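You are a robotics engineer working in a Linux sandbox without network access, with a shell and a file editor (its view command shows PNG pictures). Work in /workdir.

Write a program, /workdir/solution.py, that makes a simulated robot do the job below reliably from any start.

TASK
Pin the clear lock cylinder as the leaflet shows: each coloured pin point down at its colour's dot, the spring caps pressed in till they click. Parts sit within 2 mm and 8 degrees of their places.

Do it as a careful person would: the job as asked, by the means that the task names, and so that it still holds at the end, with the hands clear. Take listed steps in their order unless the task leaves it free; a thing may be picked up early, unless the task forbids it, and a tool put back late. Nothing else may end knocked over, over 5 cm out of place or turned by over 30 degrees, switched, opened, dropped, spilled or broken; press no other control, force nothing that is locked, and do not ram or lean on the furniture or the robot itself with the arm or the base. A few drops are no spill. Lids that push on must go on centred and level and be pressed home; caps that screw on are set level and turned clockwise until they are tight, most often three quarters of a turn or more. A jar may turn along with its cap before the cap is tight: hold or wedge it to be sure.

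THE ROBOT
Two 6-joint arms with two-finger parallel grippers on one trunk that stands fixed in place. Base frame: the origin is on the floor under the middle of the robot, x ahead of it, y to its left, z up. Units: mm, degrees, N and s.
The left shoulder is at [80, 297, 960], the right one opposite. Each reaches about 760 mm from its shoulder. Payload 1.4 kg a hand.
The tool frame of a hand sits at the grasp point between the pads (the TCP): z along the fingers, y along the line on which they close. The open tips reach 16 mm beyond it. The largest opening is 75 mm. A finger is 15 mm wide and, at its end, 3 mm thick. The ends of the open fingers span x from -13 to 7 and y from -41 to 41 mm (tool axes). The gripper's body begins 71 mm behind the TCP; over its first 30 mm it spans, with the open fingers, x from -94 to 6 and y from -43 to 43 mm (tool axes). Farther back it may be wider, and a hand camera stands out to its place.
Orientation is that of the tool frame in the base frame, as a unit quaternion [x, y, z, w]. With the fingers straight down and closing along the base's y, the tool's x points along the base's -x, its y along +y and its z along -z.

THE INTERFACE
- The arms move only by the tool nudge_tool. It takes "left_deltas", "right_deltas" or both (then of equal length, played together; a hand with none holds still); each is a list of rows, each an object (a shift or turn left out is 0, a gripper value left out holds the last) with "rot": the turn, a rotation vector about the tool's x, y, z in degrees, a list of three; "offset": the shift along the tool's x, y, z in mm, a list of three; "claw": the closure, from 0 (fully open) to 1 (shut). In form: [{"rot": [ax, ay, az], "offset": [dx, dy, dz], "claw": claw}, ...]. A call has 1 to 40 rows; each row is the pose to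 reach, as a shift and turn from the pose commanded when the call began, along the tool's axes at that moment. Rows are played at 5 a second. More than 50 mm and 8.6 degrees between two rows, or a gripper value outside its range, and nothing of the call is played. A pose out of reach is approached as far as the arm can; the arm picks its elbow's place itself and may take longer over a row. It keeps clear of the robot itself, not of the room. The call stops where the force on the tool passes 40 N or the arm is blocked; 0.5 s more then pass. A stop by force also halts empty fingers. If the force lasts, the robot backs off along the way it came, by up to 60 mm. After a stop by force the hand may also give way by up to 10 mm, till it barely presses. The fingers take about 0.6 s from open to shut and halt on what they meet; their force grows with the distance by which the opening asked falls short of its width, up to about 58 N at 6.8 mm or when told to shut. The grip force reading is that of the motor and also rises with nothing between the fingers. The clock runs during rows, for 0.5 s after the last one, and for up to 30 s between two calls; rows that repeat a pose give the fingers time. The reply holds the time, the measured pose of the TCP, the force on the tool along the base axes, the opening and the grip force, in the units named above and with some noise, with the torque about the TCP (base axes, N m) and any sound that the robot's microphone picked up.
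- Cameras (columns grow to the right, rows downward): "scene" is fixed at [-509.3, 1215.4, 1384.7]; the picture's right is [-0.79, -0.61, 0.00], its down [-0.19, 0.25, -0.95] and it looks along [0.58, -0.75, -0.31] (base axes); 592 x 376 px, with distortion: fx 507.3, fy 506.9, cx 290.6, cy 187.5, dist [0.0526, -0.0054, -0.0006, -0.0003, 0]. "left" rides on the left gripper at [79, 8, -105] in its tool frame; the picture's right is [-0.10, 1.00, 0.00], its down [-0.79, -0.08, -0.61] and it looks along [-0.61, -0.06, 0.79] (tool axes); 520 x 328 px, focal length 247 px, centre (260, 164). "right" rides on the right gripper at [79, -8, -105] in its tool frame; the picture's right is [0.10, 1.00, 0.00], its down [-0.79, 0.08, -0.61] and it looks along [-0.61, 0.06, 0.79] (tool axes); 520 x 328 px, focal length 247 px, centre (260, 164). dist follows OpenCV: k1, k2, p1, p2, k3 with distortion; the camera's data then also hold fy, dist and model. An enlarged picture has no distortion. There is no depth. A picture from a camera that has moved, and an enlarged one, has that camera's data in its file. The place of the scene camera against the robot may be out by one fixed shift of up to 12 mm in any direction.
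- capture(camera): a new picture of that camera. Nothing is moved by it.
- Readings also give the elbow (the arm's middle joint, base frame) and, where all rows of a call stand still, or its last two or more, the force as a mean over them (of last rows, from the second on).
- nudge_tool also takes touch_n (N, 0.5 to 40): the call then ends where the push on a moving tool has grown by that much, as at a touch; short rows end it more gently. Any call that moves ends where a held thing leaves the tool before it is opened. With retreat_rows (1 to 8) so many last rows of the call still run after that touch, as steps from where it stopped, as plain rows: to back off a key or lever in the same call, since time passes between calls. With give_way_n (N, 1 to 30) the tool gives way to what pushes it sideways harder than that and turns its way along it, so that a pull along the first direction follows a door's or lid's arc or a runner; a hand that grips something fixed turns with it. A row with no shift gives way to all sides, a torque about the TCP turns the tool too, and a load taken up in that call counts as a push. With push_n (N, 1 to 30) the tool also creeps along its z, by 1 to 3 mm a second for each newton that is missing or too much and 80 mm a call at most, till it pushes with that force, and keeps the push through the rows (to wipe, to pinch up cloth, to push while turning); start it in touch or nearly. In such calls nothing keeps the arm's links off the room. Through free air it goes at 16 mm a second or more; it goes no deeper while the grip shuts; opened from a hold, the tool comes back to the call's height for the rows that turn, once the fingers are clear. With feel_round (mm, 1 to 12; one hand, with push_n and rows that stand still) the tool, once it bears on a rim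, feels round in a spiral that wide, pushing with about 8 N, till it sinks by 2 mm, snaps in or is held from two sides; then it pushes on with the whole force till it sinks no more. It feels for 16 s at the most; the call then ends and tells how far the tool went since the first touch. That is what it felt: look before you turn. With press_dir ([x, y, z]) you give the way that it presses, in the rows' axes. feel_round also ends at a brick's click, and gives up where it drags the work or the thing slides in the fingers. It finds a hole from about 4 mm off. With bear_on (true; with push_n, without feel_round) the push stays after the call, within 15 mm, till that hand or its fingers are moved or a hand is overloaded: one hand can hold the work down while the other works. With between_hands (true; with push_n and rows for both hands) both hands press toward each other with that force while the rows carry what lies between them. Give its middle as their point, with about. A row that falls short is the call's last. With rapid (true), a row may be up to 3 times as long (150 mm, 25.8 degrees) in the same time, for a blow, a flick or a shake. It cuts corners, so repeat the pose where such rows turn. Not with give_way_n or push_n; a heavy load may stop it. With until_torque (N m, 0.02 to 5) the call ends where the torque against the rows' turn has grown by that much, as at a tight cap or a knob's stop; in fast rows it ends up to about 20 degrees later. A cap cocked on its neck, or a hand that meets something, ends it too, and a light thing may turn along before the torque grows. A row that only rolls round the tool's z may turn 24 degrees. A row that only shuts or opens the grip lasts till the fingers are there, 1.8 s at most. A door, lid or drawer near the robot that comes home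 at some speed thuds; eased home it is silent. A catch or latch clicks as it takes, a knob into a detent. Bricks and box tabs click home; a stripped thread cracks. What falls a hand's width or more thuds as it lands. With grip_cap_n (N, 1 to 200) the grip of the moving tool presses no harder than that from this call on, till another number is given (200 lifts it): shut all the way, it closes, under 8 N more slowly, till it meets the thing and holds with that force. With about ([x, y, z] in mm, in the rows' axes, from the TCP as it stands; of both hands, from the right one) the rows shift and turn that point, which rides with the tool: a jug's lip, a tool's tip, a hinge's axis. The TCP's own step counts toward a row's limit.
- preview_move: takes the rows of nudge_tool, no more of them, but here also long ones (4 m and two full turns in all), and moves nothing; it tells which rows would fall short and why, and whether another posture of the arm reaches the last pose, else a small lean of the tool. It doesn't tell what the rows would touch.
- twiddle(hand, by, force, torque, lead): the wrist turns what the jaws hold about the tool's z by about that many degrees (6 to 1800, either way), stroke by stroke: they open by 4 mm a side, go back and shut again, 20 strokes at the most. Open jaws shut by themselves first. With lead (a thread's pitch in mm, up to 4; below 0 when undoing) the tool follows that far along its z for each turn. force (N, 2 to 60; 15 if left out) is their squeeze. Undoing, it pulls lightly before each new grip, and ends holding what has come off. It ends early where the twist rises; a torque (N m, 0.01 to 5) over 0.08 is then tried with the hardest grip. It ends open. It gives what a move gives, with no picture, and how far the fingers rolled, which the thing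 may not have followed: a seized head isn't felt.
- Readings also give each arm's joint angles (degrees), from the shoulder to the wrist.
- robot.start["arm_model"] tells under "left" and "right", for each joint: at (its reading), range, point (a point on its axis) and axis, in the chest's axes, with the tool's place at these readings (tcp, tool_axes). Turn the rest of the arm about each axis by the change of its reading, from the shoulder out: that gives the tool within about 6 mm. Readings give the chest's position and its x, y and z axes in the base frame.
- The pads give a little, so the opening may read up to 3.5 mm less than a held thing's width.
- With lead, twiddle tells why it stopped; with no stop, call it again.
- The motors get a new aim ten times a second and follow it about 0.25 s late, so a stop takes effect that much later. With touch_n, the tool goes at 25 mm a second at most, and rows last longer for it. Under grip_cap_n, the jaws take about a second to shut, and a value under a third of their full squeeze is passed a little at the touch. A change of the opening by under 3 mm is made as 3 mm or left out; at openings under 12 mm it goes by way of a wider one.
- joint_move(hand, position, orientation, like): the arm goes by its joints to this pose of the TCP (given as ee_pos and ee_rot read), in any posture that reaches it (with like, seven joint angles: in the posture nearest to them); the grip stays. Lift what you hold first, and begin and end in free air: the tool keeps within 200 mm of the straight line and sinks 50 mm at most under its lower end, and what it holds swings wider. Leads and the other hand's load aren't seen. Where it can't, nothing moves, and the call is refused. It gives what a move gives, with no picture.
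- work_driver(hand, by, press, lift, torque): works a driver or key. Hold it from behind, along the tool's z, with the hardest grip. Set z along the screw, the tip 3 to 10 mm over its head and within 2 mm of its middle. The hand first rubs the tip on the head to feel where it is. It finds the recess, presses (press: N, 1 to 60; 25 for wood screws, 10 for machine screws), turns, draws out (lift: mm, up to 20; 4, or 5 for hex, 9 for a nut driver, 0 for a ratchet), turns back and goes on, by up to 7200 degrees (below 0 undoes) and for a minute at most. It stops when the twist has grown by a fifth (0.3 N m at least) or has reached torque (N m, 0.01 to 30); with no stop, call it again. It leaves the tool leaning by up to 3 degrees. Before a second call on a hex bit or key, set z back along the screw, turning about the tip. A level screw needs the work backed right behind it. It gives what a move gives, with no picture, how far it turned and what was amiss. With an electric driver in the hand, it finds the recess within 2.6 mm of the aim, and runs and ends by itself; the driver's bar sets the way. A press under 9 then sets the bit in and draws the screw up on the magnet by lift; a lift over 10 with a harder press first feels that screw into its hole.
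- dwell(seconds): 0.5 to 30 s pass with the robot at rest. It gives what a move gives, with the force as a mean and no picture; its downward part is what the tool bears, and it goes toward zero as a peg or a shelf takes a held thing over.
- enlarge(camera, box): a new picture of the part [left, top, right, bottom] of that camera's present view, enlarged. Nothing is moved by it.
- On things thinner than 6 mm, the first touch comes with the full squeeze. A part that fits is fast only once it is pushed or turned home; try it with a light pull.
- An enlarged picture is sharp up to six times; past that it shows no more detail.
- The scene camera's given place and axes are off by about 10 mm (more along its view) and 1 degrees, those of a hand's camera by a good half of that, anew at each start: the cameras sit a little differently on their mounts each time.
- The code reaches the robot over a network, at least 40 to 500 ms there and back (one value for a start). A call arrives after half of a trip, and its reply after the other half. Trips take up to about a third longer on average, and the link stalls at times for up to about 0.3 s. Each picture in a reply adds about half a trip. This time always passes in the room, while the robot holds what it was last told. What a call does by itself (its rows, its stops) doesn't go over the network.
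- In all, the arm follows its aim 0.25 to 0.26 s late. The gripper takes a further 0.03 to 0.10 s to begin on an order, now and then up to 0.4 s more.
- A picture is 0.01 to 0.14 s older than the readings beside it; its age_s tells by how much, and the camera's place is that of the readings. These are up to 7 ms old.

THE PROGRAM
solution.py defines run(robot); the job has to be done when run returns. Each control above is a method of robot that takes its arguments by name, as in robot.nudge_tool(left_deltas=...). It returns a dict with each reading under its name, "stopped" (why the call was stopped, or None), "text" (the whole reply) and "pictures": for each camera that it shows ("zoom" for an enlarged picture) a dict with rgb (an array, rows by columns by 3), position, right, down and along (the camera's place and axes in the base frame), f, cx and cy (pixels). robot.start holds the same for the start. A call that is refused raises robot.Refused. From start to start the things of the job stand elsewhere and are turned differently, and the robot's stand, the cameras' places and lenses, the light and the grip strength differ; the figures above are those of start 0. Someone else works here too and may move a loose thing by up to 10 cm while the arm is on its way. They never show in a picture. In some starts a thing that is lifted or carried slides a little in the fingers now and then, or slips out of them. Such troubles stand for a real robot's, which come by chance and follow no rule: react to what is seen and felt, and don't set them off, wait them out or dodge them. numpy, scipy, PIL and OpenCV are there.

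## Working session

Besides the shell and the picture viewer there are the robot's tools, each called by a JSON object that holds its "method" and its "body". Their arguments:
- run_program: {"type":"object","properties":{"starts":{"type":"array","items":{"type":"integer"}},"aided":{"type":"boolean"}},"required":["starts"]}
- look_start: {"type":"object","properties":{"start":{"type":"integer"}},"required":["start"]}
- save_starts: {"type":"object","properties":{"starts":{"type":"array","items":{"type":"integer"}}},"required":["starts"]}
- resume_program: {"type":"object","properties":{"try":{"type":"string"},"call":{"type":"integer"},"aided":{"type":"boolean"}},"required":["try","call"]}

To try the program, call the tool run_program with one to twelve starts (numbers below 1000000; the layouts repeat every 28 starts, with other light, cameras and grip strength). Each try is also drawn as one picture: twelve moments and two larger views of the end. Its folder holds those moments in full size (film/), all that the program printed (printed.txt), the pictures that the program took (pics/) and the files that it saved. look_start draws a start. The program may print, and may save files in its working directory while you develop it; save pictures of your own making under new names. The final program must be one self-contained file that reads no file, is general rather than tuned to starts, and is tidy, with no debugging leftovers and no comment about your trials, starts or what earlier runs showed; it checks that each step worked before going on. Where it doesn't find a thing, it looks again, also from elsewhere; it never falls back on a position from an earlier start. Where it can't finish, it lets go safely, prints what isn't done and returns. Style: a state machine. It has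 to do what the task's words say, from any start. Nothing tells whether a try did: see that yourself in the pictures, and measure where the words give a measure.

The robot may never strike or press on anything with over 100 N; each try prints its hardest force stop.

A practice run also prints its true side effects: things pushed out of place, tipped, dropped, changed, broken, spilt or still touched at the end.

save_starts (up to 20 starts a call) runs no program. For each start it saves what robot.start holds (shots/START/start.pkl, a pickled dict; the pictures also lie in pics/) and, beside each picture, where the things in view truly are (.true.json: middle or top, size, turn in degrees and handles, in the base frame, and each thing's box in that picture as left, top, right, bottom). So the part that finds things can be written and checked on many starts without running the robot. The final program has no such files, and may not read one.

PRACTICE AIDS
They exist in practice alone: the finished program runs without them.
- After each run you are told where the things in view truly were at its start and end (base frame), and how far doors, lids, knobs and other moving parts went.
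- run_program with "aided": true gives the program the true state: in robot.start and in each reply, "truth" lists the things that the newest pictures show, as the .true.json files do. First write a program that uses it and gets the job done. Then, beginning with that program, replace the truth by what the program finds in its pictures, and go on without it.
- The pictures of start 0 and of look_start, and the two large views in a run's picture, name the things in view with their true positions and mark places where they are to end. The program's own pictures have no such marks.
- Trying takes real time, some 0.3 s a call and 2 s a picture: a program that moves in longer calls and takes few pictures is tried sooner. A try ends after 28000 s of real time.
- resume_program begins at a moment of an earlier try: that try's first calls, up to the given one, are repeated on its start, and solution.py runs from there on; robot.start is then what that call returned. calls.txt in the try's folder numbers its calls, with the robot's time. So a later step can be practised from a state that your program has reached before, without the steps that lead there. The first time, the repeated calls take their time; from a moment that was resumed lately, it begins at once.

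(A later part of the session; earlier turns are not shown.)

```bash
cd /workdir; cat src/a_base.py src/c_room.py; cat ex/key.py; cat my/b.sh; cat my/final.py; cat my/kf2.py
```

```text
"""Pins the clear teaching lock cylinder: core, key, key pins, driver pins, spring caps.

All places are in the kit's frame: the origin lies on the bench under the middle of the
board, x points away from the robot, y to its left, z up (mm, degrees). Each hand finds
itself in that frame by fitting the kit's fixed edges to its camera's pictures.
"""
import collections
import copy
import functools
import itertools

import cv2
import numpy as np
from scipy.linalg import block_diag
from scipy.spatial.transform import Rotation

# ---------------------------------------------------------------- the kit

MAT_Z = 11
BOARD = (-160, 140, -300, 340)
BENCH_FRONT, BENCH_HEIGHT = -210, 740
HOLDERS = [(x, y) for x in (-118, -60, 25, 83) for y in (185, 240, 295)]
HOLDER_Z = 19
RACK = [(-122, 118 - 42 * k) for k in range(6)]
RACK_Z = 38
LOCK_X, LOCK_FRONT, LOCK_BACK, LOCK_TOP = -5, -24.1, 104.1, 130.1
LOCK_MIDDLE = np.array([LOCK_X, 40, 0])
BORE_Z, BORE_R = 59, 25.1
CHAMBERS = [85 - 18 * k for k in range(6)]
DOT_X, DOT_Z = -47, 23.1
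CRADLE_X, KEY_X = -105, 82
PIN_LENGTH = dict(red=19, yellow=22, green=25, orange=28, blue=31, purple=34)


def block(x, y, half_x, half_y, top, foot=0):
    return (x - half_x, y - half_y, foot, x + half_x, y + half_y, top)


HOLDER_BLOCKS = [block(x, y, 12, 12, HOLDER_Z) for x, y in HOLDERS]
RACK_BLOCK = block(-122, 13, 12, 117, RACK_Z)
POSTS = ([block(CRADLE_X + s * 28.7, y, 3.1, 5, 39) for s in (-1, 1) for y in (-242, -145)]
         + [block(KEY_X + s * 6.3, y, 3, 4, 40) for s in (-1, 1) for y in (-214, -110)])
PLINTH = block(LOCK_X, 40, 49.8, 79.7, 22.3)
TOWER = block(LOCK_X, 40, 13.1, 64.1, LOCK_TOP)

# ---------------------------------------------------------------- geometry

EX, EY, EZ = np.eye(3)
inv = np.linalg.inv


def norm(v):
    return np.linalg.norm(v, axis=-1)


def unit(v):
    v = np.asarray(v, float)
    return v / np.maximum(norm(v)[..., None], 1e-9)


def turn(vector):
    return cv2.Rodrigues(np.radians(np.asarray(vector, float)))[0]


def turn_of(matrix):
    return np.degrees(Rotation.from_matrix(matrix[:3, :3]).as_rotvec())


def pose(rotation=np.eye(3), at=(0, 0, 0)):
    frame = np.eye(4)
    frame[:3, :3], frame[:3, 3] = rotation, at
    return frame


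def twist(six):
    return pose(turn(six[3:]), six[:3])


def shifted(frame, by):
    return pose(at=by) @ frame


def apply(frame, points):
    return np.asarray(points) @ frame[:3, :3].T + frame[:3, 3]


def swing(a, b):
    """The least rotation that takes direction a to direction b."""
    axis = np.cross(a, b)
    return turn(unit(axis) * np.degrees(np.arctan2(norm(axis), np.dot(a, b))))


def angle(a, b):
    return np.degrees(np.arccos(np.clip(np.dot(unit(a), unit(b)), -1, 1)))


def heading(v):
    return np.degrees(np.arctan2(v[1], v[0]))


def between(a, b, share):
    return pose(turn(share * turn_of(b[:3, :3] @ a[:3, :3].T)) @ a[:3, :3],
                a[:3, 3] + share * (b[:3, 3] - a[:3, 3]))


def attitude(azimuth, tilt=0, lean=0):
    """Tool axes: the camera faces the azimuth, the fingers tilt toward it and lean to its left."""
    return (turn([0, 0, azimuth]) @ turn([lean, 0, 0]) @ np.diag([-1., 1, -1])
            @ turn([0, -tilt, 0]))


def ground(points):
    """The height of board or bench under each point."""
    flat = np.asarray(points)[..., :2]
    return MAT_Z * ((flat > BOARD[::2]) & (flat < BOARD[1::2])).all(-1)


class Lock:
    """The housing stands loose on the mat. Its frame is the kit's, moved as far as it has slid."""

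    frame = pose()

    @classmethod
    def slid(cls, x, y, yaw):
        middle = pose(at=LOCK_MIDDLE)
        return cls.frame @ middle @ twist([x, y, 0, 0, 0, yaw]) @ inv(middle)

    @classmethod
    def to_kit(cls, points):
        return apply(cls.frame, points)

    @classmethod
    def from_kit(cls, points):
        return apply(inv(cls.frame), points)


# ---------------------------------------------------------------- arm kinematics

JOINT_LOW = np.array([-140, -85, 21, -85, -84, -114.])
JOINT_HIGH = np.array([140, 114, 170, 85, 84, 114.])
JOINT_AXIS = (2, 1, 1, 1, 2, 0)
JOINT_ZERO = (0, 0, 90, 0, 0, 0)
LINKS = ((0, 0, 0), (20, 0, 0), (0, 0, 264), (245, 0, 60), (74, 0, 0), (0, 0, 0))
FLANGE = pose(turn([0, 90, 0]), (166.3, 0, -44))
LINK_MASS = np.array([0, 1.47, .98, .47, .4, .7])
LINK_MIDDLE = ((0, 0, 0), (0, 0, 130), (120, 0, 55), (60, 0, 50), (35, 0, 0), (80, 0, 0))


def link_frames(q):
    frame, frames = np.eye(4), []
    for value, axis, zero, link in zip(q, JOINT_AXIS, JOINT_ZERO, LINKS):
        frame = frame @ pose(turn(np.eye(3)[axis] * (value - zero)), link)
        frames.append(frame)
    return np.array(frames)


def forward(q):
    """The tool's pose, seen from the first joint's axis at shoulder height."""
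    return link_frames(q)[-1] @ FLANGE


def inverse(tool):
    """Joint angles for one tool pose or a stack of them; NaN where out of reach."""
    flange = tool @ inv(FLANGE)
    wrist, axes = flange[..., :3, 3], flange[..., :3, :3]
    first = np.arctan2(wrist[..., 1], wrist[..., 0])
    cos, sin = np.cos(first)[..., None], np.sin(first)[..., None]
    out = cos * axes[..., 0, :] + sin * axes[..., 1, :]
    side = cos * axes[..., 1, :] - sin * axes[..., 0, :]
    pitch = np.arctan2(-axes[..., 2, 0], out[..., 0])
    reach = norm(wrist[..., :2]) - LINKS[1][0] - LINKS[4][0] * np.cos(pitch)
    rise = wrist[..., 2] + LINKS[4][0] * np.sin(pitch)
    upper, fore = norm(LINKS[2]), norm(LINKS[3])
    with np.errstate(invalid='ignore'):
        bend = np.arccos((reach**2 + rise**2 - upper**2 - fore**2) / (2 * upper * fore))
    second = np.arctan2(reach, rise) - np.arctan2(fore * np.sin(bend), upper + fore * np.cos(bend))
    third = bend + np.arctan2(LINKS[3][2], LINKS[3][0])
    return np.degrees(np.stack([first, second, third, pitch - second - third + np.pi / 2,
                                np.arcsin(np.clip(side[..., 0], -1, 1)),
                                np.arctan2(-side[..., 2], side[..., 1])], -1))


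def joint_room(q):
    """Degrees left to the nearest joint limit; negative where the pose can't be had."""
    return np.nan_to_num(np.minimum(q - JOINT_LOW, JOINT_HIGH - q), nan=-99).min(-1)


def gravity_torque(q):
    frames = link_frames(q)
    middles = np.einsum('nij,nj->ni', frames[:, :3, :3], LINK_MIDDLE) + frames[:, :3, 3]
    levers = np.einsum('ik,ikj->ij', np.triu(LINK_MASS), middles - frames[:, None, :3, 3])
    return (np.cross(levers, -9.81e-3 * EZ) * frames[np.arange(6), :3, JOINT_AXIS]).sum(1)


def jacobian(q, point=(0, 0, 0)):
    """Shift of a tool point and turn of the tool for one degree of each joint."""
    frames = link_frames(q)
    axes = frames[np.arange(6), :3, JOINT_AXIS]
    levers = apply(frames[-1] @ FLANGE, point) - frames[:, :3, 3]
    return np.vstack([np.radians(np.cross(axes, levers)).T, axes.T])


# ---------------------------------------------------------------- the hand and the room round it

FULL_GAP = 75
FINGER_FACE = 6.3
FINGER_Z = np.array([-60, -50, -40, -13.7, 15.5])
FINGER_THICK = np.array([25, 23, 18.95, 8, 2.55])
FINGER_BACK = np.array([-94, -70, -52, -26, -3.])
FINGER_TIP = FINGER_Z[-1]


def hand_hulls(gap, margin):
    """Convex pieces of the hand, in tool axes."""
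    hulls = [np.array(list(itertools.product((-94, 10), (-50, 50), (-58, -100))), float)]
    for side in (-1, 1):
        slices = [[(x, side * y, z + margin * (z == FINGER_TIP))
                   for x in (back - margin, FINGER_FACE + margin)
                   for y in (gap / 2 - margin, gap / 2 + thick + margin)]
                  for z, thick, back in zip(FINGER_Z, FINGER_THICK, FINGER_BACK)]
        hulls += [np.array(a + b) for a, b in zip(slices, slices[1:])]
    return hulls


def finger_edges(gap):
    """The fingers' outline as their own camera sees it."""
    edges = Edges()
    for side in (-1, 1):
        def at(z, share=1.):
            return FINGER_FACE, side * (gap / 2 + share * np.interp(z, FINGER_Z, FINGER_THICK)), z
        edges.line(at(-40), at(-16), 14, [EX])
        edges.line(at(-12), at(13), 20, [EX])
        edges.line(at(14.5, .2), at(14.5, .7), 6, [EX])
    return edges.rows[:, :3]


@functools.cache
def hand_balls(gap):
    """Balls (x, y, z, radius) that fill the fingers, the gripper's body and the camera."""
    balls = []
    for z in (14.5, 11, 7, 2, -4, -11, -18, -26, -36, -48):
        radius = max(1.5, np.interp(z, FINGER_Z, FINGER_THICK) / 2)
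        front, back = FINGER_FACE - radius, np.interp(z, FINGER_Z, FINGER_BACK) + radius
        for x in np.linspace(front, back, 2 + int((front - back) / (3 + radius))):
            balls += [(x, side * (gap / 2 + radius), z, radius) for side in (-1, 1)]
    balls += [(x, y, -70, 14) for x in (-2, -29, -56, -83) for y in (-44, -15, 15, 44)]
    balls += [(-44, 0, z, 42) for z in (-105, -140, -175)]
    balls += [(x, 0, -118, 14) for x in (10, 35, 60)] + [(87, y, -115, 20) for y in (-6, 6)]
    return np.array(balls)


def link_balls(root, q):
    """Balls that fill an arm's links, from the elbow to the wrist."""
    elbow, fore, _, wrist = (root @ link_frames(q))[2:, :3, 3]
    points = np.vstack([np.linspace(elbow, fore, 6), (fore + wrist) / 2])
    return np.c_[points, np.full(len(points), 48)]


def body_rods(left, right):
    """The robot's beam and the arms' pedestals on it, given the shoulders' places."""
    across = unit(left - right)
    front = (left + right) / 2 + 55 * np.cross(across, EZ)
    return ([(front - down * EZ, across, 455, 35) for down in (125, 160)]
            + [(shoulder - 60 * EZ, EZ, 100, 58) for shoulder in (left, right)])


def carried(frames, balls):
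    """Balls given in a frame, or in each of a stack of frames, as the kit sees them."""
    points = balls[:, :3] @ np.swapaxes(frames[..., :3, :3], -1, -2) + frames[..., None, :3, 3]
    return np.concatenate([points, np.broadcast_to(balls[:, 3:], points[..., :1].shape)], -1)


FIXTURES = [*HOLDER_BLOCKS, RACK_BLOCK, *POSTS, *[block(CRADLE_X, y, 30, 5, 17) for y in (-242, -145)],
            (BOARD[0], BOARD[2], 0, BOARD[1], BOARD[3], MAT_Z)]
HOUSING = [PLINTH, TOWER, block(LOCK_X, 40, 34, 64, 74), block(LOCK_X, 40, 26, 64, 86)]


class Leaflet:
    """It stands somewhere behind the board; till it is found, all the room there counts as taken."""

    FACE, HALF_WIDTH, MARGIN = unit([-.9, 0, .43]), 210, 18
    frame = None

    @classmethod
    def distance(cls, points):
        room = (points - (BOARD[1] + 12) * EX) @ cls.FACE
        if cls.frame is None:
            return room
        local = apply(inv(cls.frame), points)
        return np.maximum(room, np.maximum(local @ cls.FACE, np.abs(local[:, 1]) - cls.HALF_WIDTH) - cls.MARGIN)


def clearance(balls, rods=(), boxes=FIXTURES, far=30):
    """The least distance of each set of balls from bench, leaflet, lock, boxes and rods.

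    A rod is (middle, axis, half length, radius). Distances beyond far are not told apart.
    """
    def around(local, bounds):
        """For each of the bounds that some balls come near: its index, theirs, and their middles."""
        local = np.ascontiguousarray(local.T)
        low, high = (local - radii).min(1) - far, (local + radii).max(1) + far
        for k in np.nonzero(((bounds[:, 0] < high) & (bounds[:, 1] > low)).all(1))[0]:
            near = np.nonzero(local[2] - radii - far < bounds[k, 1, 2])[0]
            yield k, near, local.take(near, 1)

    points, radii = balls[..., :3].reshape(-1, 3), balls[..., 3].ravel()
    room = np.minimum(points[:, 2], Leaflet.distance(points))
    for local, group in ((Lock.from_kit(points), HOUSING), (points, boxes)):
        corners = np.reshape(group, (-1, 2, 3))
        for k, near, some in around(local, corners):
            beyond = some - np.clip(some, *corners[k, :, :, None])
            room[near] = np.minimum(room[near], np.sqrt((beyond**2).sum(0)))
    if len(rods):
        middles, axes, halves, widths = map(np.array, zip(*rods))
        extents = halves[:, None] * np.abs(axes) + widths[:, None]
        for k, near, some in around(points, np.stack([middles - extents, middles + extents], 1)):
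            way = some - middles[k, :, None]
            along = np.abs(axes[k] @ way)
            across = np.sqrt(np.maximum((way**2).sum(0) - along**2, 0))
            beyond = np.maximum(along - halves[k], 0)**2 + np.maximum(across - widths[k], 0)**2
            room[near] = np.minimum(room[near], np.sqrt(beyond))
    return np.minimum((room - radii).reshape(balls.shape[:-1]).min(-1), far)
# practice: leave the key displaced in its stand, several times over
CASES=[(28,9),(-22,4),(3,16),(0,22),(6,28),(0,35)]
_carry=Job.carry
def carry(self):
    arm=self.arm
    if arm.held.kind=='key' and CASES:
        dy,dz=CASES.pop(0);D('INJECT',dy,dz)
        self.gauge()
        def tool(h): return pose(ALONG_BORE,np.array(STOWED['key'])+(0,dy,h))@inv(arm.held.frame)
        arm.glide(tool(25),5);arm.trim(tool(20),arm.held.middle,(.4,2,2),.4,6);arm.glide(tool(dz),2)
        arm.lost,arm.held=arm.load(),None;arm.grip(75);self.setbacks=0;arm.shunned=arm.shunned[-1:]
        raise Trouble('the key was let go')
    return _carry(self)
carry.__name__='carry';Job.carry=carry
_ch=Job.choose
def choose(self): return self.finish if 'key' in self.seated or self.setbacks>1 else _ch(self)
choose.__name__='choose';Job.choose=choose
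_k=Search.key
def _key(self):
    r=_k(self);D('KEYS',' '.join('%.2f %s'%(s,_pd(p)) for s,p in sorted(r,key=lambda e:-e[0])[:4]),'stowed %.2f'%self.stowed()[0][0]);return r
Search.key=_key
@dev
def run(robot):
    j,s=resume('049_start2025',181);j.run(s)
#!/bin/bash
# b.sh ex/file.py ... : builds a development solution.py
cd /workdir
( for f in src/[a-h]_*.py src/dev.py "$@"; do cat $f; echo; echo; done ) > solution.py && python3 -m py_compile solution.py
import glob
files=sorted(glob.glob('/workdir/src/[a-h]_*.py'))+['/workdir/src/z_run.py']
open('/workdir/solution.py','w').write('\n\n\n'.join(open(f).read().strip('\n') for f in files)+'\n')
exec(open('/workdir/my/lib.py').read())
def key_rest(roll):
    f=pose(ALONG_BORE@turn(roll*EZ)@turn([-4.9*(roll==0),0,0]));f=shifted(f,-apply(f,BOW));f[2,3]+=MAT_Z+(3 if roll else BOW_R);return f
f=key_rest(0);print(apply(f,[(0,-17.4,6),(0,-4.7-27,172.5)]))
for r in (90,-90): print(r,key_rest(r).round(2))
G=grips('key')[96:]
for g in G[:20]:
    for r in (90,-90):
        t=key_rest(r)@g.frame
        if t[2,2]<0 and (key_rest(0)@g.frame)[2,2]<0 and r==90:
            b=carried(t,hand_balls(g.width+10));u=key_rest(0)@g.frame;c=carried(u,hand_balls(g.width+10))
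            print(r,t[:3,2].round(2),t[:3,0].round(2),'flat low %.1f body %.1f'%((b[:,2]-b[:,3]).min()-11,(b[-24:,2]-b[-24:,3]).min()-11),'upright',u[:3,2].round(2),u[:3,0].round(2),'%.1f'%((c[:,2]-c[:,3]).min()-11))
```

```bash
cd /workdir; mkdir -p my/src_flat && cp src/*.py my/src_flat/ && cp my/src_051/*.py src/ && python3 my/final.py && python3 -m py_compile solution.py && wc -l solution.py && tail -5 solution.py && cp solution.py my/final_052.py; df -h /workdir | tail -1; ps aux | grep -c python
```

```text
2631 solution.py


def run(robot):
    job = Job(robot)
    job.run(job.wake)
/dev/vda        252G   19G   63G  24% /
2
```

{"method": "run_program", "body": {"starts": [3024,3025,3026,3027,3028,3029,3030,3031,3032,3033,3034,3035], "aided": false}}

```text
start 3024: the program ran to its end; ended at 1281 s after 735 calls; force stops 0; side effects: none; picture: runs/052_start3024/film.png
truly, at the start (base frame, mm): cylinder core middle [419.0, -459.0, 767.0], turned 166.0 degrees; giant key middle [582.0, -181.0, 780.0], turned -90.0 degrees; green key pin middle [389.0, 156.0, 763.0], turned 73.0 degrees; driver pin middle [551.0, 348.0, 750.0], turned 129.0 degrees; purple key pin middle [440.0, 185.0, 768.0], turned -90.0 degrees; driver pin middle [525.0, 240.0, 761.0], turned -90.0 degrees; orange key pin middle [486.0, 314.0, 765.0], turned 48.0 degrees; driver pin middle [516.0, 203.0, 761.0], turned 134.0 degrees; red key pin middle [423.0, 363.0, 746.0], turned 176.0 degrees; driver pin middle [623.0, 298.0, 761.0], turned -144.0 degrees; yellow key pin middle [344.0, 273.0, 762.0], turned 66.0 degrees; driver pin middle [583.0, 240.0, 761.0], turned -90.0 degrees; blue key pin middle [440.0, 240.0, 766.0], turned -90.0 degrees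; driver pin middle [583.0, 155.0, 761.0], turned -33.0 degrees; spring cap middle [378.0, 118.0, 771.0], turned -90.0 degrees; spring cap middle [378.0, 76.0, 771.0], turned -90.0 degrees
truly, at the end (base frame, mm): cylinder core middle [495.0, 32.0, 798.0], turned -90.0 degrees; giant key middle [494.0, 0.0, 793.0], turned -90.0 degrees; green key pin middle [495.0, 86.0, 810.0], turned 75.0 degrees; driver pin middle [494.0, 85.0, 833.0], turned 101.0 degrees; purple key pin middle [495.0, 67.0, 806.0], turned -103.0 degrees; driver pin middle [495.0, 13.0, 833.0], turned -105.0 degrees; orange key pin middle [495.0, 50.0, 809.0], turned 18.0 degrees; driver pin middle [494.0, 50.0, 833.0], turned 113.0 degrees; red key pin middle [495.0, 32.0, 813.0], turned 75.0 degrees; driver pin middle [495.0, -4.0, 833.0], turned 176.0 degrees; yellow key pin middle [495.0, 13.0, 812.0], turned 51.0 degrees; driver pin middle [495.0, 32.0, 833.0], turned -106.0 degrees; blue key pin middle [495.0, -5.0, 807.0], turned -120.0 degrees; driver pin middle [494.0, 68.0, 833.0], turned -46.0 degrees; spring cap middle [495.0, 86.0, 863.0], turned -35.0 degrees; spring cap middle [495.0, 68.0, 863.0], turned -95.0 degrees
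Setback: the red is not where it was seen
Setback: the fingers missed the cap
Setback: the fingers missed the cap
The cylinder is pinned.

start 3025: the program ran to its end; ended at 1330 s after 712 calls; force stops 0; side effects: none; picture: runs/052_start3025/film.png
truly, at the start (base frame, mm): cylinder core middle [579.0, -310.0, 777.0], turned 21.0 degrees; giant key middle [682.0, -231.0, 780.0], turned -90.0 degrees; green key pin middle [455.0, 113.0, 763.0], turned -65.0 degrees; driver pin middle [621.0, 301.0, 746.0], turned -6.0 degrees; purple key pin middle [540.0, 135.0, 768.0], turned -90.0 degrees; driver pin middle [650.0, 210.0, 761.0], turned 1.0 degrees; orange key pin middle [500.0, 287.0, 765.0], turned -112.0 degrees; driver pin middle [562.0, 95.0, 761.0], turned 44.0 degrees; red key pin middle [482.0, 245.0, 760.0], turned -90.0 degrees; driver pin middle [674.0, 305.0, 746.0], turned -179.0 degrees; yellow key pin middle [461.0, 204.0, 762.0], turned 48.0 degrees; driver pin middle [683.0, 190.0, 761.0], turned -90.0 degrees; blue key pin middle [540.0, 190.0, 766.0], turned -90.0 degrees; driver pin middle [691.0, 103.0, 761.0], turned 25.0 degrees; spring cap middle [478.0, 68.0, 771.0], turned -90.0 degrees; spring cap middle [396.0, 57.0, 747.0], turned -19.0 degrees
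truly, at the end (base frame, mm): cylinder core middle [594.0, -18.0, 798.0], turned -90.0 degrees; giant key middle [594.0, -50.0, 793.0], turned -90.0 degrees; driver pin middle [594.0, -36.0, 833.0], turned -53.0 degrees; purple key pin middle [594.0, 18.0, 806.0], turned -101.0 degrees; driver pin middle [595.0, 36.0, 833.0], turned -14.0 degrees; orange key pin middle [594.0, 0.0, 809.0], turned -140.0 degrees; driver pin middle [595.0, -19.0, 833.0], turned 37.0 degrees; red key pin middle [594.0, -18.0, 813.0], turned -102.0 degrees; driver pin middle [594.0, -54.0, 833.0], turned 39.0 degrees; yellow key pin middle [594.0, -36.0, 812.0], turned 26.0 degrees; driver pin middle [594.0, -1.0, 833.0], turned -107.0 degrees; blue key pin middle [595.0, -54.0, 807.0], turned -106.0 degrees; driver pin middle [594.0, 18.0, 833.0], turned 14.0 degrees; spring cap middle [595.0, 18.0, 863.0], turned -106.0 degrees; spring cap middle [595.0, 36.0, 863.0], turned 125.0 degrees; spring cap middle [595.0, -18.0, 863.0], turned 60.0 degrees
Setback: the left hand cannot reach
Setback: the driver lies otherwise than was thought
The cylinder is pinned.

start 3026: the program ran to its end; ended at 1220 s after 678 calls; force stops 0; side effects: none; picture: runs/052_start3026/film.png
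truly, at the start (base frame, mm): cylinder core middle [423.0, -226.0, 775.0], turned 178.0 degrees; giant key middle [632.0, -131.0, 780.0], turned -90.0 degrees; green key pin middle [424.0, 204.0, 763.0], turned 0.0 degrees; driver pin middle [547.0, 328.0, 761.0], turned -47.0 degrees; purple key pin middle [481.0, 195.0, 768.0], turned -157.0 degrees; driver pin middle [543.0, 260.0, 761.0], turned 58.0 degrees; orange key pin middle [451.0, 422.0, 754.0], turned -92.0 degrees; driver pin middle [540.0, 216.0, 761.0], turned -22.0 degrees; red key pin middle [432.0, 345.0, 760.0], turned -90.0 degrees; driver pin middle [603.0, 342.0, 761.0], turned -42.0 degrees; yellow key pin middle [432.0, 290.0, 762.0], turned -90.0 degrees; driver pin middle [676.0, 271.0, 761.0], turned -107.0 degrees; blue key pin middle [516.0, 305.0, 766.0], turned 177.0 degrees; driver pin middle [592.0, 214.0, 761.0], turned 38.0 degrees; spring cap middle [376.0, 160.0, 747.0], turned 173.0 degrees; spring cap middle [428.0, 126.0, 771.0], turned -90.0 degrees
truly, at the end (base frame, mm): cylinder core middle [545.0, 82.0, 798.0], turned -90.0 degrees; giant key middle [544.0, 49.0, 793.0], turned -90.0 degrees; green key pin middle [545.0, 136.0, 810.0], turned -3.0 degrees; driver pin middle [545.0, 136.0, 833.0], turned -69.0 degrees; purple key pin middle [544.0, 118.0, 806.0], turned -164.0 degrees; driver pin middle [544.0, 99.0, 833.0], turned 38.0 degrees; orange key pin middle [544.0, 100.0, 809.0], turned -135.0 degrees; driver pin middle [545.0, 64.0, 833.0], turned -44.0 degrees; red key pin middle [545.0, 81.0, 813.0], turned -122.0 degrees; driver pin middle [545.0, 118.0, 833.0], turned -64.0 degrees; yellow key pin middle [545.0, 64.0, 812.0], turned -119.0 degrees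; driver pin middle [545.0, 45.0, 833.0], turned 15.0 degrees; blue key pin middle [545.0, 45.0, 807.0], turned 135.0 degrees; driver pin middle [545.0, 81.0, 833.0], turned 26.0 degrees; spring cap middle [545.0, 135.0, 863.0], turned -164.0 degrees; spring cap middle [545.0, 117.0, 863.0], turned -94.0 degrees
Setback: the driver is not where it was seen
The cylinder is pinned.

start 3027: the program ran to its end; ended at 3851 s after 2002 calls; force stops 0; side effects: cyl cap3 on the floor; picture: runs/052_start3027/film.png
truly, at the start (base frame, mm): cylinder core middle [492.0, -418.0, 778.0], turned -159.0 degrees; giant key middle [632.0, -331.0, 780.0], turned -90.0 degrees; green key pin middle [402.0, 41.0, 763.0], turned -79.0 degrees; driver pin middle [526.0, 216.0, 750.0], turned -104.0 degrees; purple key pin middle [490.0, 35.0, 768.0], turned -90.0 degrees; driver pin middle [547.0, 75.0, 761.0], turned -132.0 degrees; orange key pin middle [458.0, 229.0, 754.0], turned -33.0 degrees; driver pin middle [525.0, 41.0, 761.0], turned 82.0 degrees; red key pin middle [429.0, 202.0, 746.0], turned 5.0 degrees; driver pin middle [659.0, 170.0, 761.0], turned 16.0 degrees; yellow key pin middle [417.0, 109.0, 762.0], turned 20.0 degrees; driver pin middle [658.0, 68.0, 761.0], turned -44.0 degrees; blue key pin middle [490.0, 90.0, 766.0], turned -90.0 degrees; driver pin middle [602.0, 5.0, 761.0], turned -140.0 degrees; spring cap middle [403.0, -16.0, 758.0], turned -88.0 degrees; spring cap middle [428.0, -74.0, 771.0], turned -90.0 degrees
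truly, at the end (base frame, mm): cylinder core middle [544.0, -118.0, 798.0], turned -90.0 degrees; giant key middle [544.0, -150.0, 793.0], turned -90.0 degrees; green key pin middle [544.0, -64.0, 810.0], turned -116.0 degrees; driver pin middle [545.0, -65.0, 833.0], turned -125.0 degrees; purple key pin middle [545.0, -83.0, 806.0], turned -110.0 degrees; driver pin middle [544.0, -101.0, 833.0], turned -157.0 degrees; orange key pin middle [544.0, -100.0, 809.0], turned -71.0 degrees; driver pin middle [545.0, -82.0, 833.0], turned 73.0 degrees; red key pin middle [545.0, -118.0, 813.0], turned -87.0 degrees; driver pin middle [545.0, -118.0, 833.0], turned -12.0 degrees; yellow key pin middle [545.0, -136.0, 812.0], turned -11.0 degrees; driver pin middle [545.0, -154.0, 833.0], turned -39.0 degrees; blue key pin middle [544.0, -155.0, 807.0], turned -109.0 degrees; driver pin middle [545.0, -137.0, 833.0], turned -149.0 degrees; spring cap middle [545.0, -65.0, 863.0], turned 168.0 degrees; spring cap middle [545.0, -83.0, 863.0], turned -106.0 degrees
Setback: the cap slipped out of the fingers
Setback: the cap is not where it was seen
Setback: the cap is not seen in the fingers
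Setback: no cap is found within reach
Setback: the cap is not where it was seen
Setback: no cap is found within reach
Setback: no cap is found within reach
Setback: no cap is found within reach
Setback: no cap is found within reach
Setback: no cap is found within reach
Setback: no cap is found within reach
Setback: no cap is found within reach
Setback: no cap is found within reach
Setback: the cap is not where it was seen
Setback: no cap is found within reach
Not done: chamber 4 lacks its spring cap

start 3028: the program ran to its end; ended at 1453 s after 781 calls; force stops 0; side effects: none; picture: runs/052_start3028/film.png
truly, at the start (base frame, mm): cylinder core middle [461.0, -386.0, 777.0], turned 73.0 degrees; giant key middle [582.0, -331.0, 780.0], turned -90.0 degrees; green key pin middle [375.0, -1.0, 763.0], turned -20.0 degrees; driver pin middle [559.0, 158.0, 761.0], turned 39.0 degrees; purple key pin middle [440.0, 35.0, 768.0], turned -90.0 degrees; driver pin middle [493.0, 100.0, 757.0], turned 71.0 degrees; orange key pin middle [464.0, 203.0, 754.0], turned -29.0 degrees; driver pin middle [501.0, 53.0, 761.0], turned -6.0 degrees; red key pin middle [379.0, 198.0, 750.0], turned -28.0 degrees; driver pin middle [619.0, 228.0, 750.0], turned -27.0 degrees; yellow key pin middle [346.0, 120.0, 762.0], turned -136.0 degrees; driver pin middle [583.0, 90.0, 761.0], turned -90.0 degrees; blue key pin middle [440.0, 90.0, 766.0], turned -90.0 degrees; driver pin middle [612.0, 13.0, 761.0], turned 117.0 degrees; spring cap middle [378.0, -32.0, 771.0], turned -90.0 degrees; spring cap middle [348.0, -73.0, 758.0], turned 107.0 degrees
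truly, at the end (base frame, mm): cylinder core middle [494.0, -118.0, 798.0], turned -90.0 degrees; giant key middle [494.0, -150.0, 793.0], turned -90.0 degrees; green key pin middle [494.0, -64.0, 810.0], turned -59.0 degrees; driver pin middle [494.0, -154.0, 833.0], turned 115.0 degrees; purple key pin middle [494.0, -82.0, 806.0], turned -103.0 degrees; driver pin middle [494.0, -136.0, 833.0], turned 44.0 degrees; orange key pin middle [495.0, -100.0, 809.0], turned -57.0 degrees; driver pin middle [495.0, -82.0, 833.0], turned -16.0 degrees; red key pin middle [495.0, -118.0, 813.0], turned -81.0 degrees; driver pin middle [494.0, -64.0, 833.0], turned -55.0 degrees; yellow key pin middle [494.0, -136.0, 812.0], turned -154.0 degrees; driver pin middle [495.0, -100.0, 833.0], turned -123.0 degrees; blue key pin middle [494.0, -154.0, 807.0], turned -123.0 degrees; driver pin middle [495.0, -119.0, 833.0], turned 109.0 degrees; spring cap middle [494.0, -83.0, 863.0], turned -164.0 degrees; spring cap middle [494.0, -65.0, 863.0], turned 141.0 degrees
Setback: the driver is not where it was seen
Setback: the left hand cannot reach
Setback: the fingers cannot get down to the driver
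Setback: a cap did not click
The cylinder is pinned.

start 3029: the program ran to its end; ended at 1279 s after 705 calls; force stops 0; side effects: none; picture: runs/052_start3029/film.png
truly, at the start (base frame, mm): cylinder core middle [481.0, -245.0, 777.0], turned 125.0 degrees; giant key middle [582.0, -181.0, 780.0], turned -90.0 degrees; green key pin middle [343.0, 168.0, 763.0], turned -138.0 degrees; driver pin middle [479.0, 350.0, 746.0], turned -180.0 degrees; purple key pin middle [464.0, 172.0, 768.0], turned 34.0 degrees; driver pin middle [487.0, 254.0, 761.0], turned 81.0 degrees; orange key pin middle [440.0, 295.0, 765.0], turned -90.0 degrees; driver pin middle [529.0, 162.0, 761.0], turned -46.0 degrees; red key pin middle [382.0, 295.0, 760.0], turned -90.0 degrees; driver pin middle [633.0, 284.0, 761.0], turned 2.0 degrees; yellow key pin middle [332.0, 202.0, 751.0], turned 97.0 degrees; driver pin middle [546.0, 201.0, 761.0], turned -80.0 degrees; blue key pin middle [444.0, 221.0, 766.0], turned -65.0 degrees; driver pin middle [583.0, 185.0, 761.0], turned -90.0 degrees; spring cap middle [399.0, 148.0, 758.0], turned 87.0 degrees; spring cap middle [378.0, 76.0, 771.0], turned -90.0 degrees
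truly, at the end (base frame, mm): cylinder core middle [494.0, 32.0, 798.0], turned -90.0 degrees; giant key middle [494.0, 0.0, 793.0], turned -90.0 degrees; green key pin middle [494.0, 85.0, 810.0], turned -133.0 degrees; driver pin middle [495.0, -5.0, 833.0], turned 94.0 degrees; purple key pin middle [495.0, 67.0, 806.0], turned 22.0 degrees; driver pin middle [494.0, 50.0, 833.0], turned 43.0 degrees; orange key pin middle [494.0, 50.0, 809.0], turned -110.0 degrees; driver pin middle [495.0, 85.0, 833.0], turned -37.0 degrees; red key pin middle [495.0, 32.0, 813.0], turned -121.0 degrees; driver pin middle [494.0, 13.0, 833.0], turned -27.0 degrees; yellow key pin middle [494.0, 14.0, 812.0], turned 73.0 degrees; driver pin middle [495.0, 68.0, 833.0], turned -107.0 degrees; blue key pin middle [495.0, -4.0, 807.0], turned -85.0 degrees; driver pin middle [494.0, 32.0, 833.0], turned -109.0 degrees; spring cap middle [495.0, 49.0, 863.0], turned 128.0 degrees; spring cap middle [495.0, 67.0, 863.0], turned -47.0 degrees
Setback: the cap lies otherwise than was thought
The cylinder is pinned.

start 3030: the program ran to its end; ended at 1155 s after 628 calls; force stops 0; side effects: none; picture: runs/052_start3030/film.png
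truly, at the start (base frame, mm): cylinder core middle [495.0, -340.0, 777.0], turned -109.0 degrees; giant key middle [582.0, -281.0, 780.0], turned -90.0 degrees; green key pin middle [410.0, 91.0, 763.0], turned -63.0 degrees; driver pin middle [524.0, 232.0, 761.0], turned 159.0 degrees; purple key pin middle [440.0, 85.0, 768.0], turned -90.0 degrees; driver pin middle [515.0, 108.0, 759.0], turned 5.0 degrees; orange key pin middle [482.0, 271.0, 754.0], turned -58.0 degrees; driver pin middle [508.0, 60.0, 761.0], turned -2.0 degrees; red key pin middle [399.0, 283.0, 750.0], turned 159.0 degrees; driver pin middle [557.0, 199.0, 761.0], turned 112.0 degrees; yellow key pin middle [332.0, 180.0, 751.0], turned -77.0 degrees; driver pin middle [561.0, 110.0, 761.0], turned 132.0 degrees; blue key pin middle [474.0, 133.0, 766.0], turned -1.0 degrees; driver pin middle [568.0, 58.0, 761.0], turned 41.0 degrees; spring cap middle [304.0, 5.0, 747.0], turned -3.0 degrees; spring cap middle [378.0, -24.0, 771.0], turned -90.0 degrees
truly, at the end (base frame, mm): cylinder core middle [495.0, -69.0, 798.0], turned -90.0 degrees; giant key middle [494.0, -101.0, 793.0], turned -90.0 degrees; green key pin middle [495.0, -14.0, 810.0], turned -75.0 degrees; driver pin middle [495.0, -15.0, 833.0], turned 132.0 degrees; purple key pin middle [494.0, -33.0, 806.0], turned -100.0 degrees; driver pin middle [495.0, -104.0, 833.0], turned -145.0 degrees; orange key pin middle [494.0, -51.0, 809.0], turned -104.0 degrees; driver pin middle [495.0, -33.0, 833.0], turned -15.0 degrees; red key pin middle [495.0, -69.0, 813.0], turned 120.0 degrees; driver pin middle [495.0, -51.0, 833.0], turned 78.0 degrees; yellow key pin middle [495.0, -87.0, 812.0], turned -106.0 degrees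; driver pin middle [494.0, -69.0, 833.0], turned 135.0 degrees; blue key pin middle [495.0, -105.0, 807.0], turned -29.0 degrees; driver pin middle [495.0, -87.0, 833.0], turned 39.0 degrees; spring cap middle [495.0, -15.0, 863.0], turned 50.0 degrees; spring cap middle [495.0, -51.0, 863.0], turned -152.0 degrees
Setback: the driver lies otherwise than was thought
The cylinder is pinned.

start 3031: the program ran to its end; ended at 1173 s after 659 calls; force stops 0; side effects: none; picture: runs/052_start3031/film.png
truly, at the start (base frame, mm): cylinder core middle [484.0, -411.0, 775.0], turned -92.0 degrees; giant key middle [582.0, -331.0, 780.0], turned -90.0 degrees; green key pin middle [360.0, 44.0, 763.0], turned -87.0 degrees; driver pin middle [532.0, 166.0, 761.0], turned 107.0 degrees; purple key pin middle [492.0, 38.0, 768.0], turned 37.0 degrees; driver pin middle [530.0, 71.0, 761.0], turned -130.0 degrees; orange key pin middle [469.0, 159.0, 765.0], turned 53.0 degrees; driver pin middle [525.0, 35.0, 761.0], turned -90.0 degrees; red key pin middle [425.0, 216.0, 750.0], turned 111.0 degrees; driver pin middle [599.0, 241.0, 750.0], turned 62.0 degrees; yellow key pin middle [382.0, 90.0, 762.0], turned -90.0 degrees; driver pin middle [606.0, 110.0, 761.0], turned -55.0 degrees; blue key pin middle [498.0, 80.0, 766.0], turned 137.0 degrees; driver pin middle [562.0, 51.0, 761.0], turned 82.0 degrees; spring cap middle [368.0, 1.0, 758.0], turned 4.0 degrees; spring cap middle [355.0, -81.0, 758.0], turned 8.0 degrees
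truly, at the end (base frame, mm): cylinder core middle [494.0, -118.0, 798.0], turned -90.0 degrees; giant key middle [494.0, -151.0, 793.0], turned -90.0 degrees; green key pin middle [495.0, -65.0, 810.0], turned -104.0 degrees; driver pin middle [494.0, -83.0, 833.0], turned 88.0 degrees; purple key pin middle [495.0, -82.0, 806.0], turned 10.0 degrees; driver pin middle [495.0, -101.0, 833.0], turned -149.0 degrees; orange key pin middle [494.0, -100.0, 809.0], turned 52.0 degrees; driver pin middle [494.0, -155.0, 833.0], turned -101.0 degrees; red key pin middle [495.0, -118.0, 813.0], turned 80.0 degrees; driver pin middle [495.0, -65.0, 833.0], turned 42.0 degrees; yellow key pin middle [494.0, -136.0, 812.0], turned -55.0 degrees; driver pin middle [494.0, -136.0, 833.0], turned -95.0 degrees; blue key pin middle [495.0, -155.0, 807.0], turned 84.0 degrees; driver pin middle [494.0, -118.0, 833.0], turned 85.0 degrees; spring cap middle [495.0, -83.0, 863.0], turned 97.0 degrees; spring cap middle [495.0, -65.0, 863.0], turned 105.0 degrees
The cylinder is pinned.

start 3032: the program ran to its end; ended at 1258 s after 671 calls; force stops 0; side effects: none; picture: runs/052_start3032/film.png
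truly, at the start (base frame, mm): cylinder core middle [514.0, -345.0, 777.0], turned 73.0 degrees; giant key middle [582.0, -281.0, 780.0], turned -90.0 degrees; green key pin middle [349.0, 35.0, 763.0], turned 52.0 degrees; driver pin middle [506.0, 190.0, 761.0], turned 109.0 degrees; purple key pin middle [477.0, 106.0, 768.0], turned -77.0 degrees; driver pin middle [496.0, 152.0, 761.0], turned -147.0 degrees; orange key pin middle [432.0, 262.0, 754.0], turned -12.0 degrees; driver pin middle [521.0, 66.0, 761.0], turned -32.0 degrees; red key pin middle [386.0, 214.0, 760.0], turned -163.0 degrees; driver pin middle [584.0, 262.0, 750.0], turned 99.0 degrees; yellow key pin middle [412.0, 157.0, 762.0], turned -179.0 degrees; driver pin middle [562.0, 124.0, 761.0], turned -20.0 degrees; blue key pin middle [440.0, 140.0, 766.0], turned -90.0 degrees; driver pin middle [631.0, 93.0, 761.0], turned 168.0 degrees; spring cap middle [378.0, 18.0, 771.0], turned -90.0 degrees; spring cap middle [308.0, -65.0, 747.0], turned 44.0 degrees
truly, at the end (base frame, mm): cylinder core middle [495.0, -68.0, 798.0], turned -90.0 degrees; giant key middle [495.0, -100.0, 793.0], turned -90.0 degrees; green key pin middle [495.0, -15.0, 810.0], turned 45.0 degrees; driver pin middle [495.0, -33.0, 833.0], turned 80.0 degrees; purple key pin middle [495.0, -32.0, 806.0], turned -83.0 degrees; driver pin middle [495.0, -68.0, 833.0], turned -166.0 degrees; orange key pin middle [495.0, -50.0, 809.0], turned -40.0 degrees; driver pin middle [494.0, -105.0, 833.0], turned -42.0 degrees; red key pin middle [495.0, -69.0, 813.0], turned 179.0 degrees; driver pin middle [495.0, -14.0, 833.0], turned 73.0 degrees; yellow key pin middle [494.0, -86.0, 812.0], turned 179.0 degrees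; driver pin middle [495.0, -86.0, 833.0], turned -50.0 degrees; blue key pin middle [495.0, -104.0, 807.0], turned -119.0 degrees; driver pin middle [494.0, -50.0, 833.0], turned 148.0 degrees; spring cap middle [495.0, -15.0, 863.0], turned -135.0 degrees; spring cap middle [495.0, -69.0, 863.0], turned -73.0 degrees
The cylinder is pinned.

start 3033: the program ran to its end; ended at 1233 s after 715 calls; force stops 0; side effects: none; picture: runs/052_start3033/film.png
truly, at the start (base frame, mm): cylinder core middle [395.0, -204.0, 780.0], turned -90.0 degrees; giant key middle [582.0, -181.0, 780.0], turned -90.0 degrees; green key pin middle [411.0, 199.0, 763.0], turned 64.0 degrees; driver pin middle [533.0, 346.0, 750.0], turned 56.0 degrees; purple key pin middle [476.0, 163.0, 768.0], turned 41.0 degrees; driver pin middle [498.0, 250.0, 761.0], turned -150.0 degrees; orange key pin middle [472.0, 352.0, 754.0], turned -44.0 degrees; driver pin middle [506.0, 193.0, 761.0], turned 167.0 degrees; red key pin middle [380.0, 387.0, 750.0], turned 137.0 degrees; driver pin middle [563.0, 318.0, 761.0], turned 37.0 degrees; yellow key pin middle [341.0, 260.0, 762.0], turned -176.0 degrees; driver pin middle [583.0, 240.0, 761.0], turned -90.0 degrees; blue key pin middle [468.0, 222.0, 766.0], turned 74.0 degrees; driver pin middle [623.0, 204.0, 761.0], turned 177.0 degrees; spring cap middle [330.0, 122.0, 754.0], turned -178.0 degrees; spring cap middle [343.0, 93.0, 757.0], turned 139.0 degrees
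truly, at the end (base frame, mm): cylinder core middle [495.0, 32.0, 798.0], turned -90.0 degrees; giant key middle [495.0, -1.0, 793.0], turned -90.0 degrees; green key pin middle [494.0, 85.0, 810.0], turned 53.0 degrees; driver pin middle [495.0, -4.0, 833.0], turned 27.0 degrees; purple key pin middle [494.0, 68.0, 806.0], turned 40.0 degrees; driver pin middle [495.0, 31.0, 833.0], turned 180.0 degrees; orange key pin middle [495.0, 50.0, 809.0], turned -82.0 degrees; driver pin middle [495.0, 49.0, 833.0], turned 144.0 degrees; red key pin middle [495.0, 32.0, 813.0], turned 80.0 degrees; driver pin middle [495.0, 85.0, 833.0], turned 10.0 degrees; yellow key pin middle [495.0, 14.0, 812.0], turned 151.0 degrees; driver pin middle [495.0, 13.0, 833.0], turned -121.0 degrees; blue key pin middle [495.0, -5.0, 807.0], turned 48.0 degrees; driver pin middle [495.0, 68.0, 833.0], turned 163.0 degrees; spring cap middle [495.0, 67.0, 863.0], turned 158.0 degrees; spring cap middle [495.0, 85.0, 863.0], turned 168.0 degrees
Setback: the cap cannot be put in place as it is held
Setback: the cap lies otherwise than was thought
Setback: the cap lies otherwise than was thought
The cylinder is pinned.

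start 3034: the program ran to its end; ended at 1395 s after 788 calls; force stops 0; side effects: none; picture: runs/052_start3034/film.png
truly, at the start (base frame, mm): cylinder core middle [430.0, -233.0, 777.0], turned -9.0 degrees; giant key middle [582.0, -131.0, 780.0], turned -90.0 degrees; green key pin middle [351.0, 250.0, 763.0], turned -11.0 degrees; driver pin middle [513.0, 443.0, 750.0], turned -173.0 degrees; purple key pin middle [440.0, 235.0, 768.0], turned -90.0 degrees; driver pin middle [500.0, 297.0, 761.0], turned 68.0 degrees; orange key pin middle [453.0, 402.0, 754.0], turned -105.0 degrees; driver pin middle [478.0, 236.0, 761.0], turned -22.0 degrees; red key pin middle [401.0, 425.0, 750.0], turned -125.0 degrees; driver pin middle [615.0, 431.0, 750.0], turned -39.0 degrees; yellow key pin middle [361.0, 301.0, 762.0], turned -50.0 degrees; driver pin middle [554.0, 290.0, 761.0], turned -133.0 degrees; blue key pin middle [440.0, 290.0, 766.0], turned -90.0 degrees; driver pin middle [583.0, 235.0, 761.0], turned -90.0 degrees; spring cap middle [352.0, 175.0, 758.0], turned 43.0 degrees; spring cap middle [378.0, 126.0, 771.0], turned -90.0 degrees
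truly, at the end (base frame, mm): cylinder core middle [495.0, 82.0, 798.0], turned -90.0 degrees; giant key middle [494.0, 49.0, 793.0], turned -90.0 degrees; green key pin middle [494.0, 136.0, 810.0], turned -15.0 degrees; driver pin middle [494.0, 63.0, 833.0], turned 134.0 degrees; purple key pin middle [495.0, 117.0, 806.0], turned -106.0 degrees; driver pin middle [494.0, 45.0, 833.0], turned 47.0 degrees; orange key pin middle [494.0, 99.0, 809.0], turned -147.0 degrees; driver pin middle [495.0, 135.0, 833.0], turned -33.0 degrees; red key pin middle [494.0, 81.0, 813.0], turned -165.0 degrees; driver pin middle [495.0, 100.0, 833.0], turned -79.0 degrees; yellow key pin middle [494.0, 63.0, 812.0], turned -78.0 degrees; driver pin middle [494.0, 117.0, 833.0], turned -159.0 degrees; blue key pin middle [495.0, 46.0, 807.0], turned -112.0 degrees; driver pin middle [495.0, 82.0, 833.0], turned -89.0 degrees; spring cap middle [495.0, 99.0, 863.0], turned 135.0 degrees; spring cap middle [495.0, 135.0, 863.0], turned -12.0 degrees
Setback: the left arm was stopped on its way
Setback: the cap is not where it was seen
The cylinder is pinned.

start 3035: the program ran to its end; ended at 1358 s after 703 calls; force stops 0; side effects: none; picture: runs/052_start3035/film.png
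truly, at the start (base frame, mm): cylinder core middle [445.0, -304.0, 780.0], turned -90.0 degrees; giant key middle [632.0, -281.0, 780.0], turned -90.0 degrees; green key pin middle [373.0, 71.0, 746.0], turned -88.0 degrees; driver pin middle [563.0, 230.0, 761.0], turned -146.0 degrees; purple key pin middle [529.0, 93.0, 768.0], turned -150.0 degrees; driver pin middle [595.0, 138.0, 761.0], turned 44.0 degrees; orange key pin middle [455.0, 249.0, 754.0], turned 146.0 degrees; driver pin middle [557.0, 104.0, 761.0], turned -90.0 degrees; red key pin middle [432.0, 195.0, 760.0], turned -90.0 degrees; driver pin middle [676.0, 260.0, 750.0], turned 93.0 degrees; yellow key pin middle [378.0, 142.0, 746.0], turned 92.0 degrees; driver pin middle [651.0, 154.0, 761.0], turned -125.0 degrees; blue key pin middle [510.0, 152.0, 766.0], turned 92.0 degrees; driver pin middle [653.0, 44.0, 761.0], turned 179.0 degrees; spring cap middle [428.0, 18.0, 771.0], turned -90.0 degrees; spring cap middle [428.0, -24.0, 771.0], turned -90.0 degrees
truly, at the end (base frame, mm): cylinder core middle [544.0, -68.0, 798.0], turned -90.0 degrees; giant key middle [544.0, -101.0, 793.0], turned -90.0 degrees; green key pin middle [544.0, -15.0, 810.0], turned 75.0 degrees; driver pin middle [545.0, -33.0, 833.0], turned -162.0 degrees; purple key pin middle [545.0, -33.0, 806.0], turned -168.0 degrees; driver pin middle [545.0, -69.0, 833.0], turned 12.0 degrees; orange key pin middle [544.0, -50.0, 809.0], turned 147.0 degrees; driver pin middle [544.0, -105.0, 833.0], turned -105.0 degrees; red key pin middle [544.0, -68.0, 813.0], turned -111.0 degrees; driver pin middle [544.0, -15.0, 833.0], turned 69.0 degrees; yellow key pin middle [544.0, -86.0, 812.0], turned -37.0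 degrees; driver pin middle [544.0, -86.0, 833.0], turned -152.0 degrees; blue key pin middle [545.0, -104.0, 807.0], turned 65.0 degrees; driver pin middle [544.0, -51.0, 833.0], turned 164.0 degrees; spring cap middle [545.0, -15.0, 863.0], turned -136.0 degrees; spring cap middle [545.0, -51.0, 863.0], turned -97.0 degrees
The cylinder is pinned.
```

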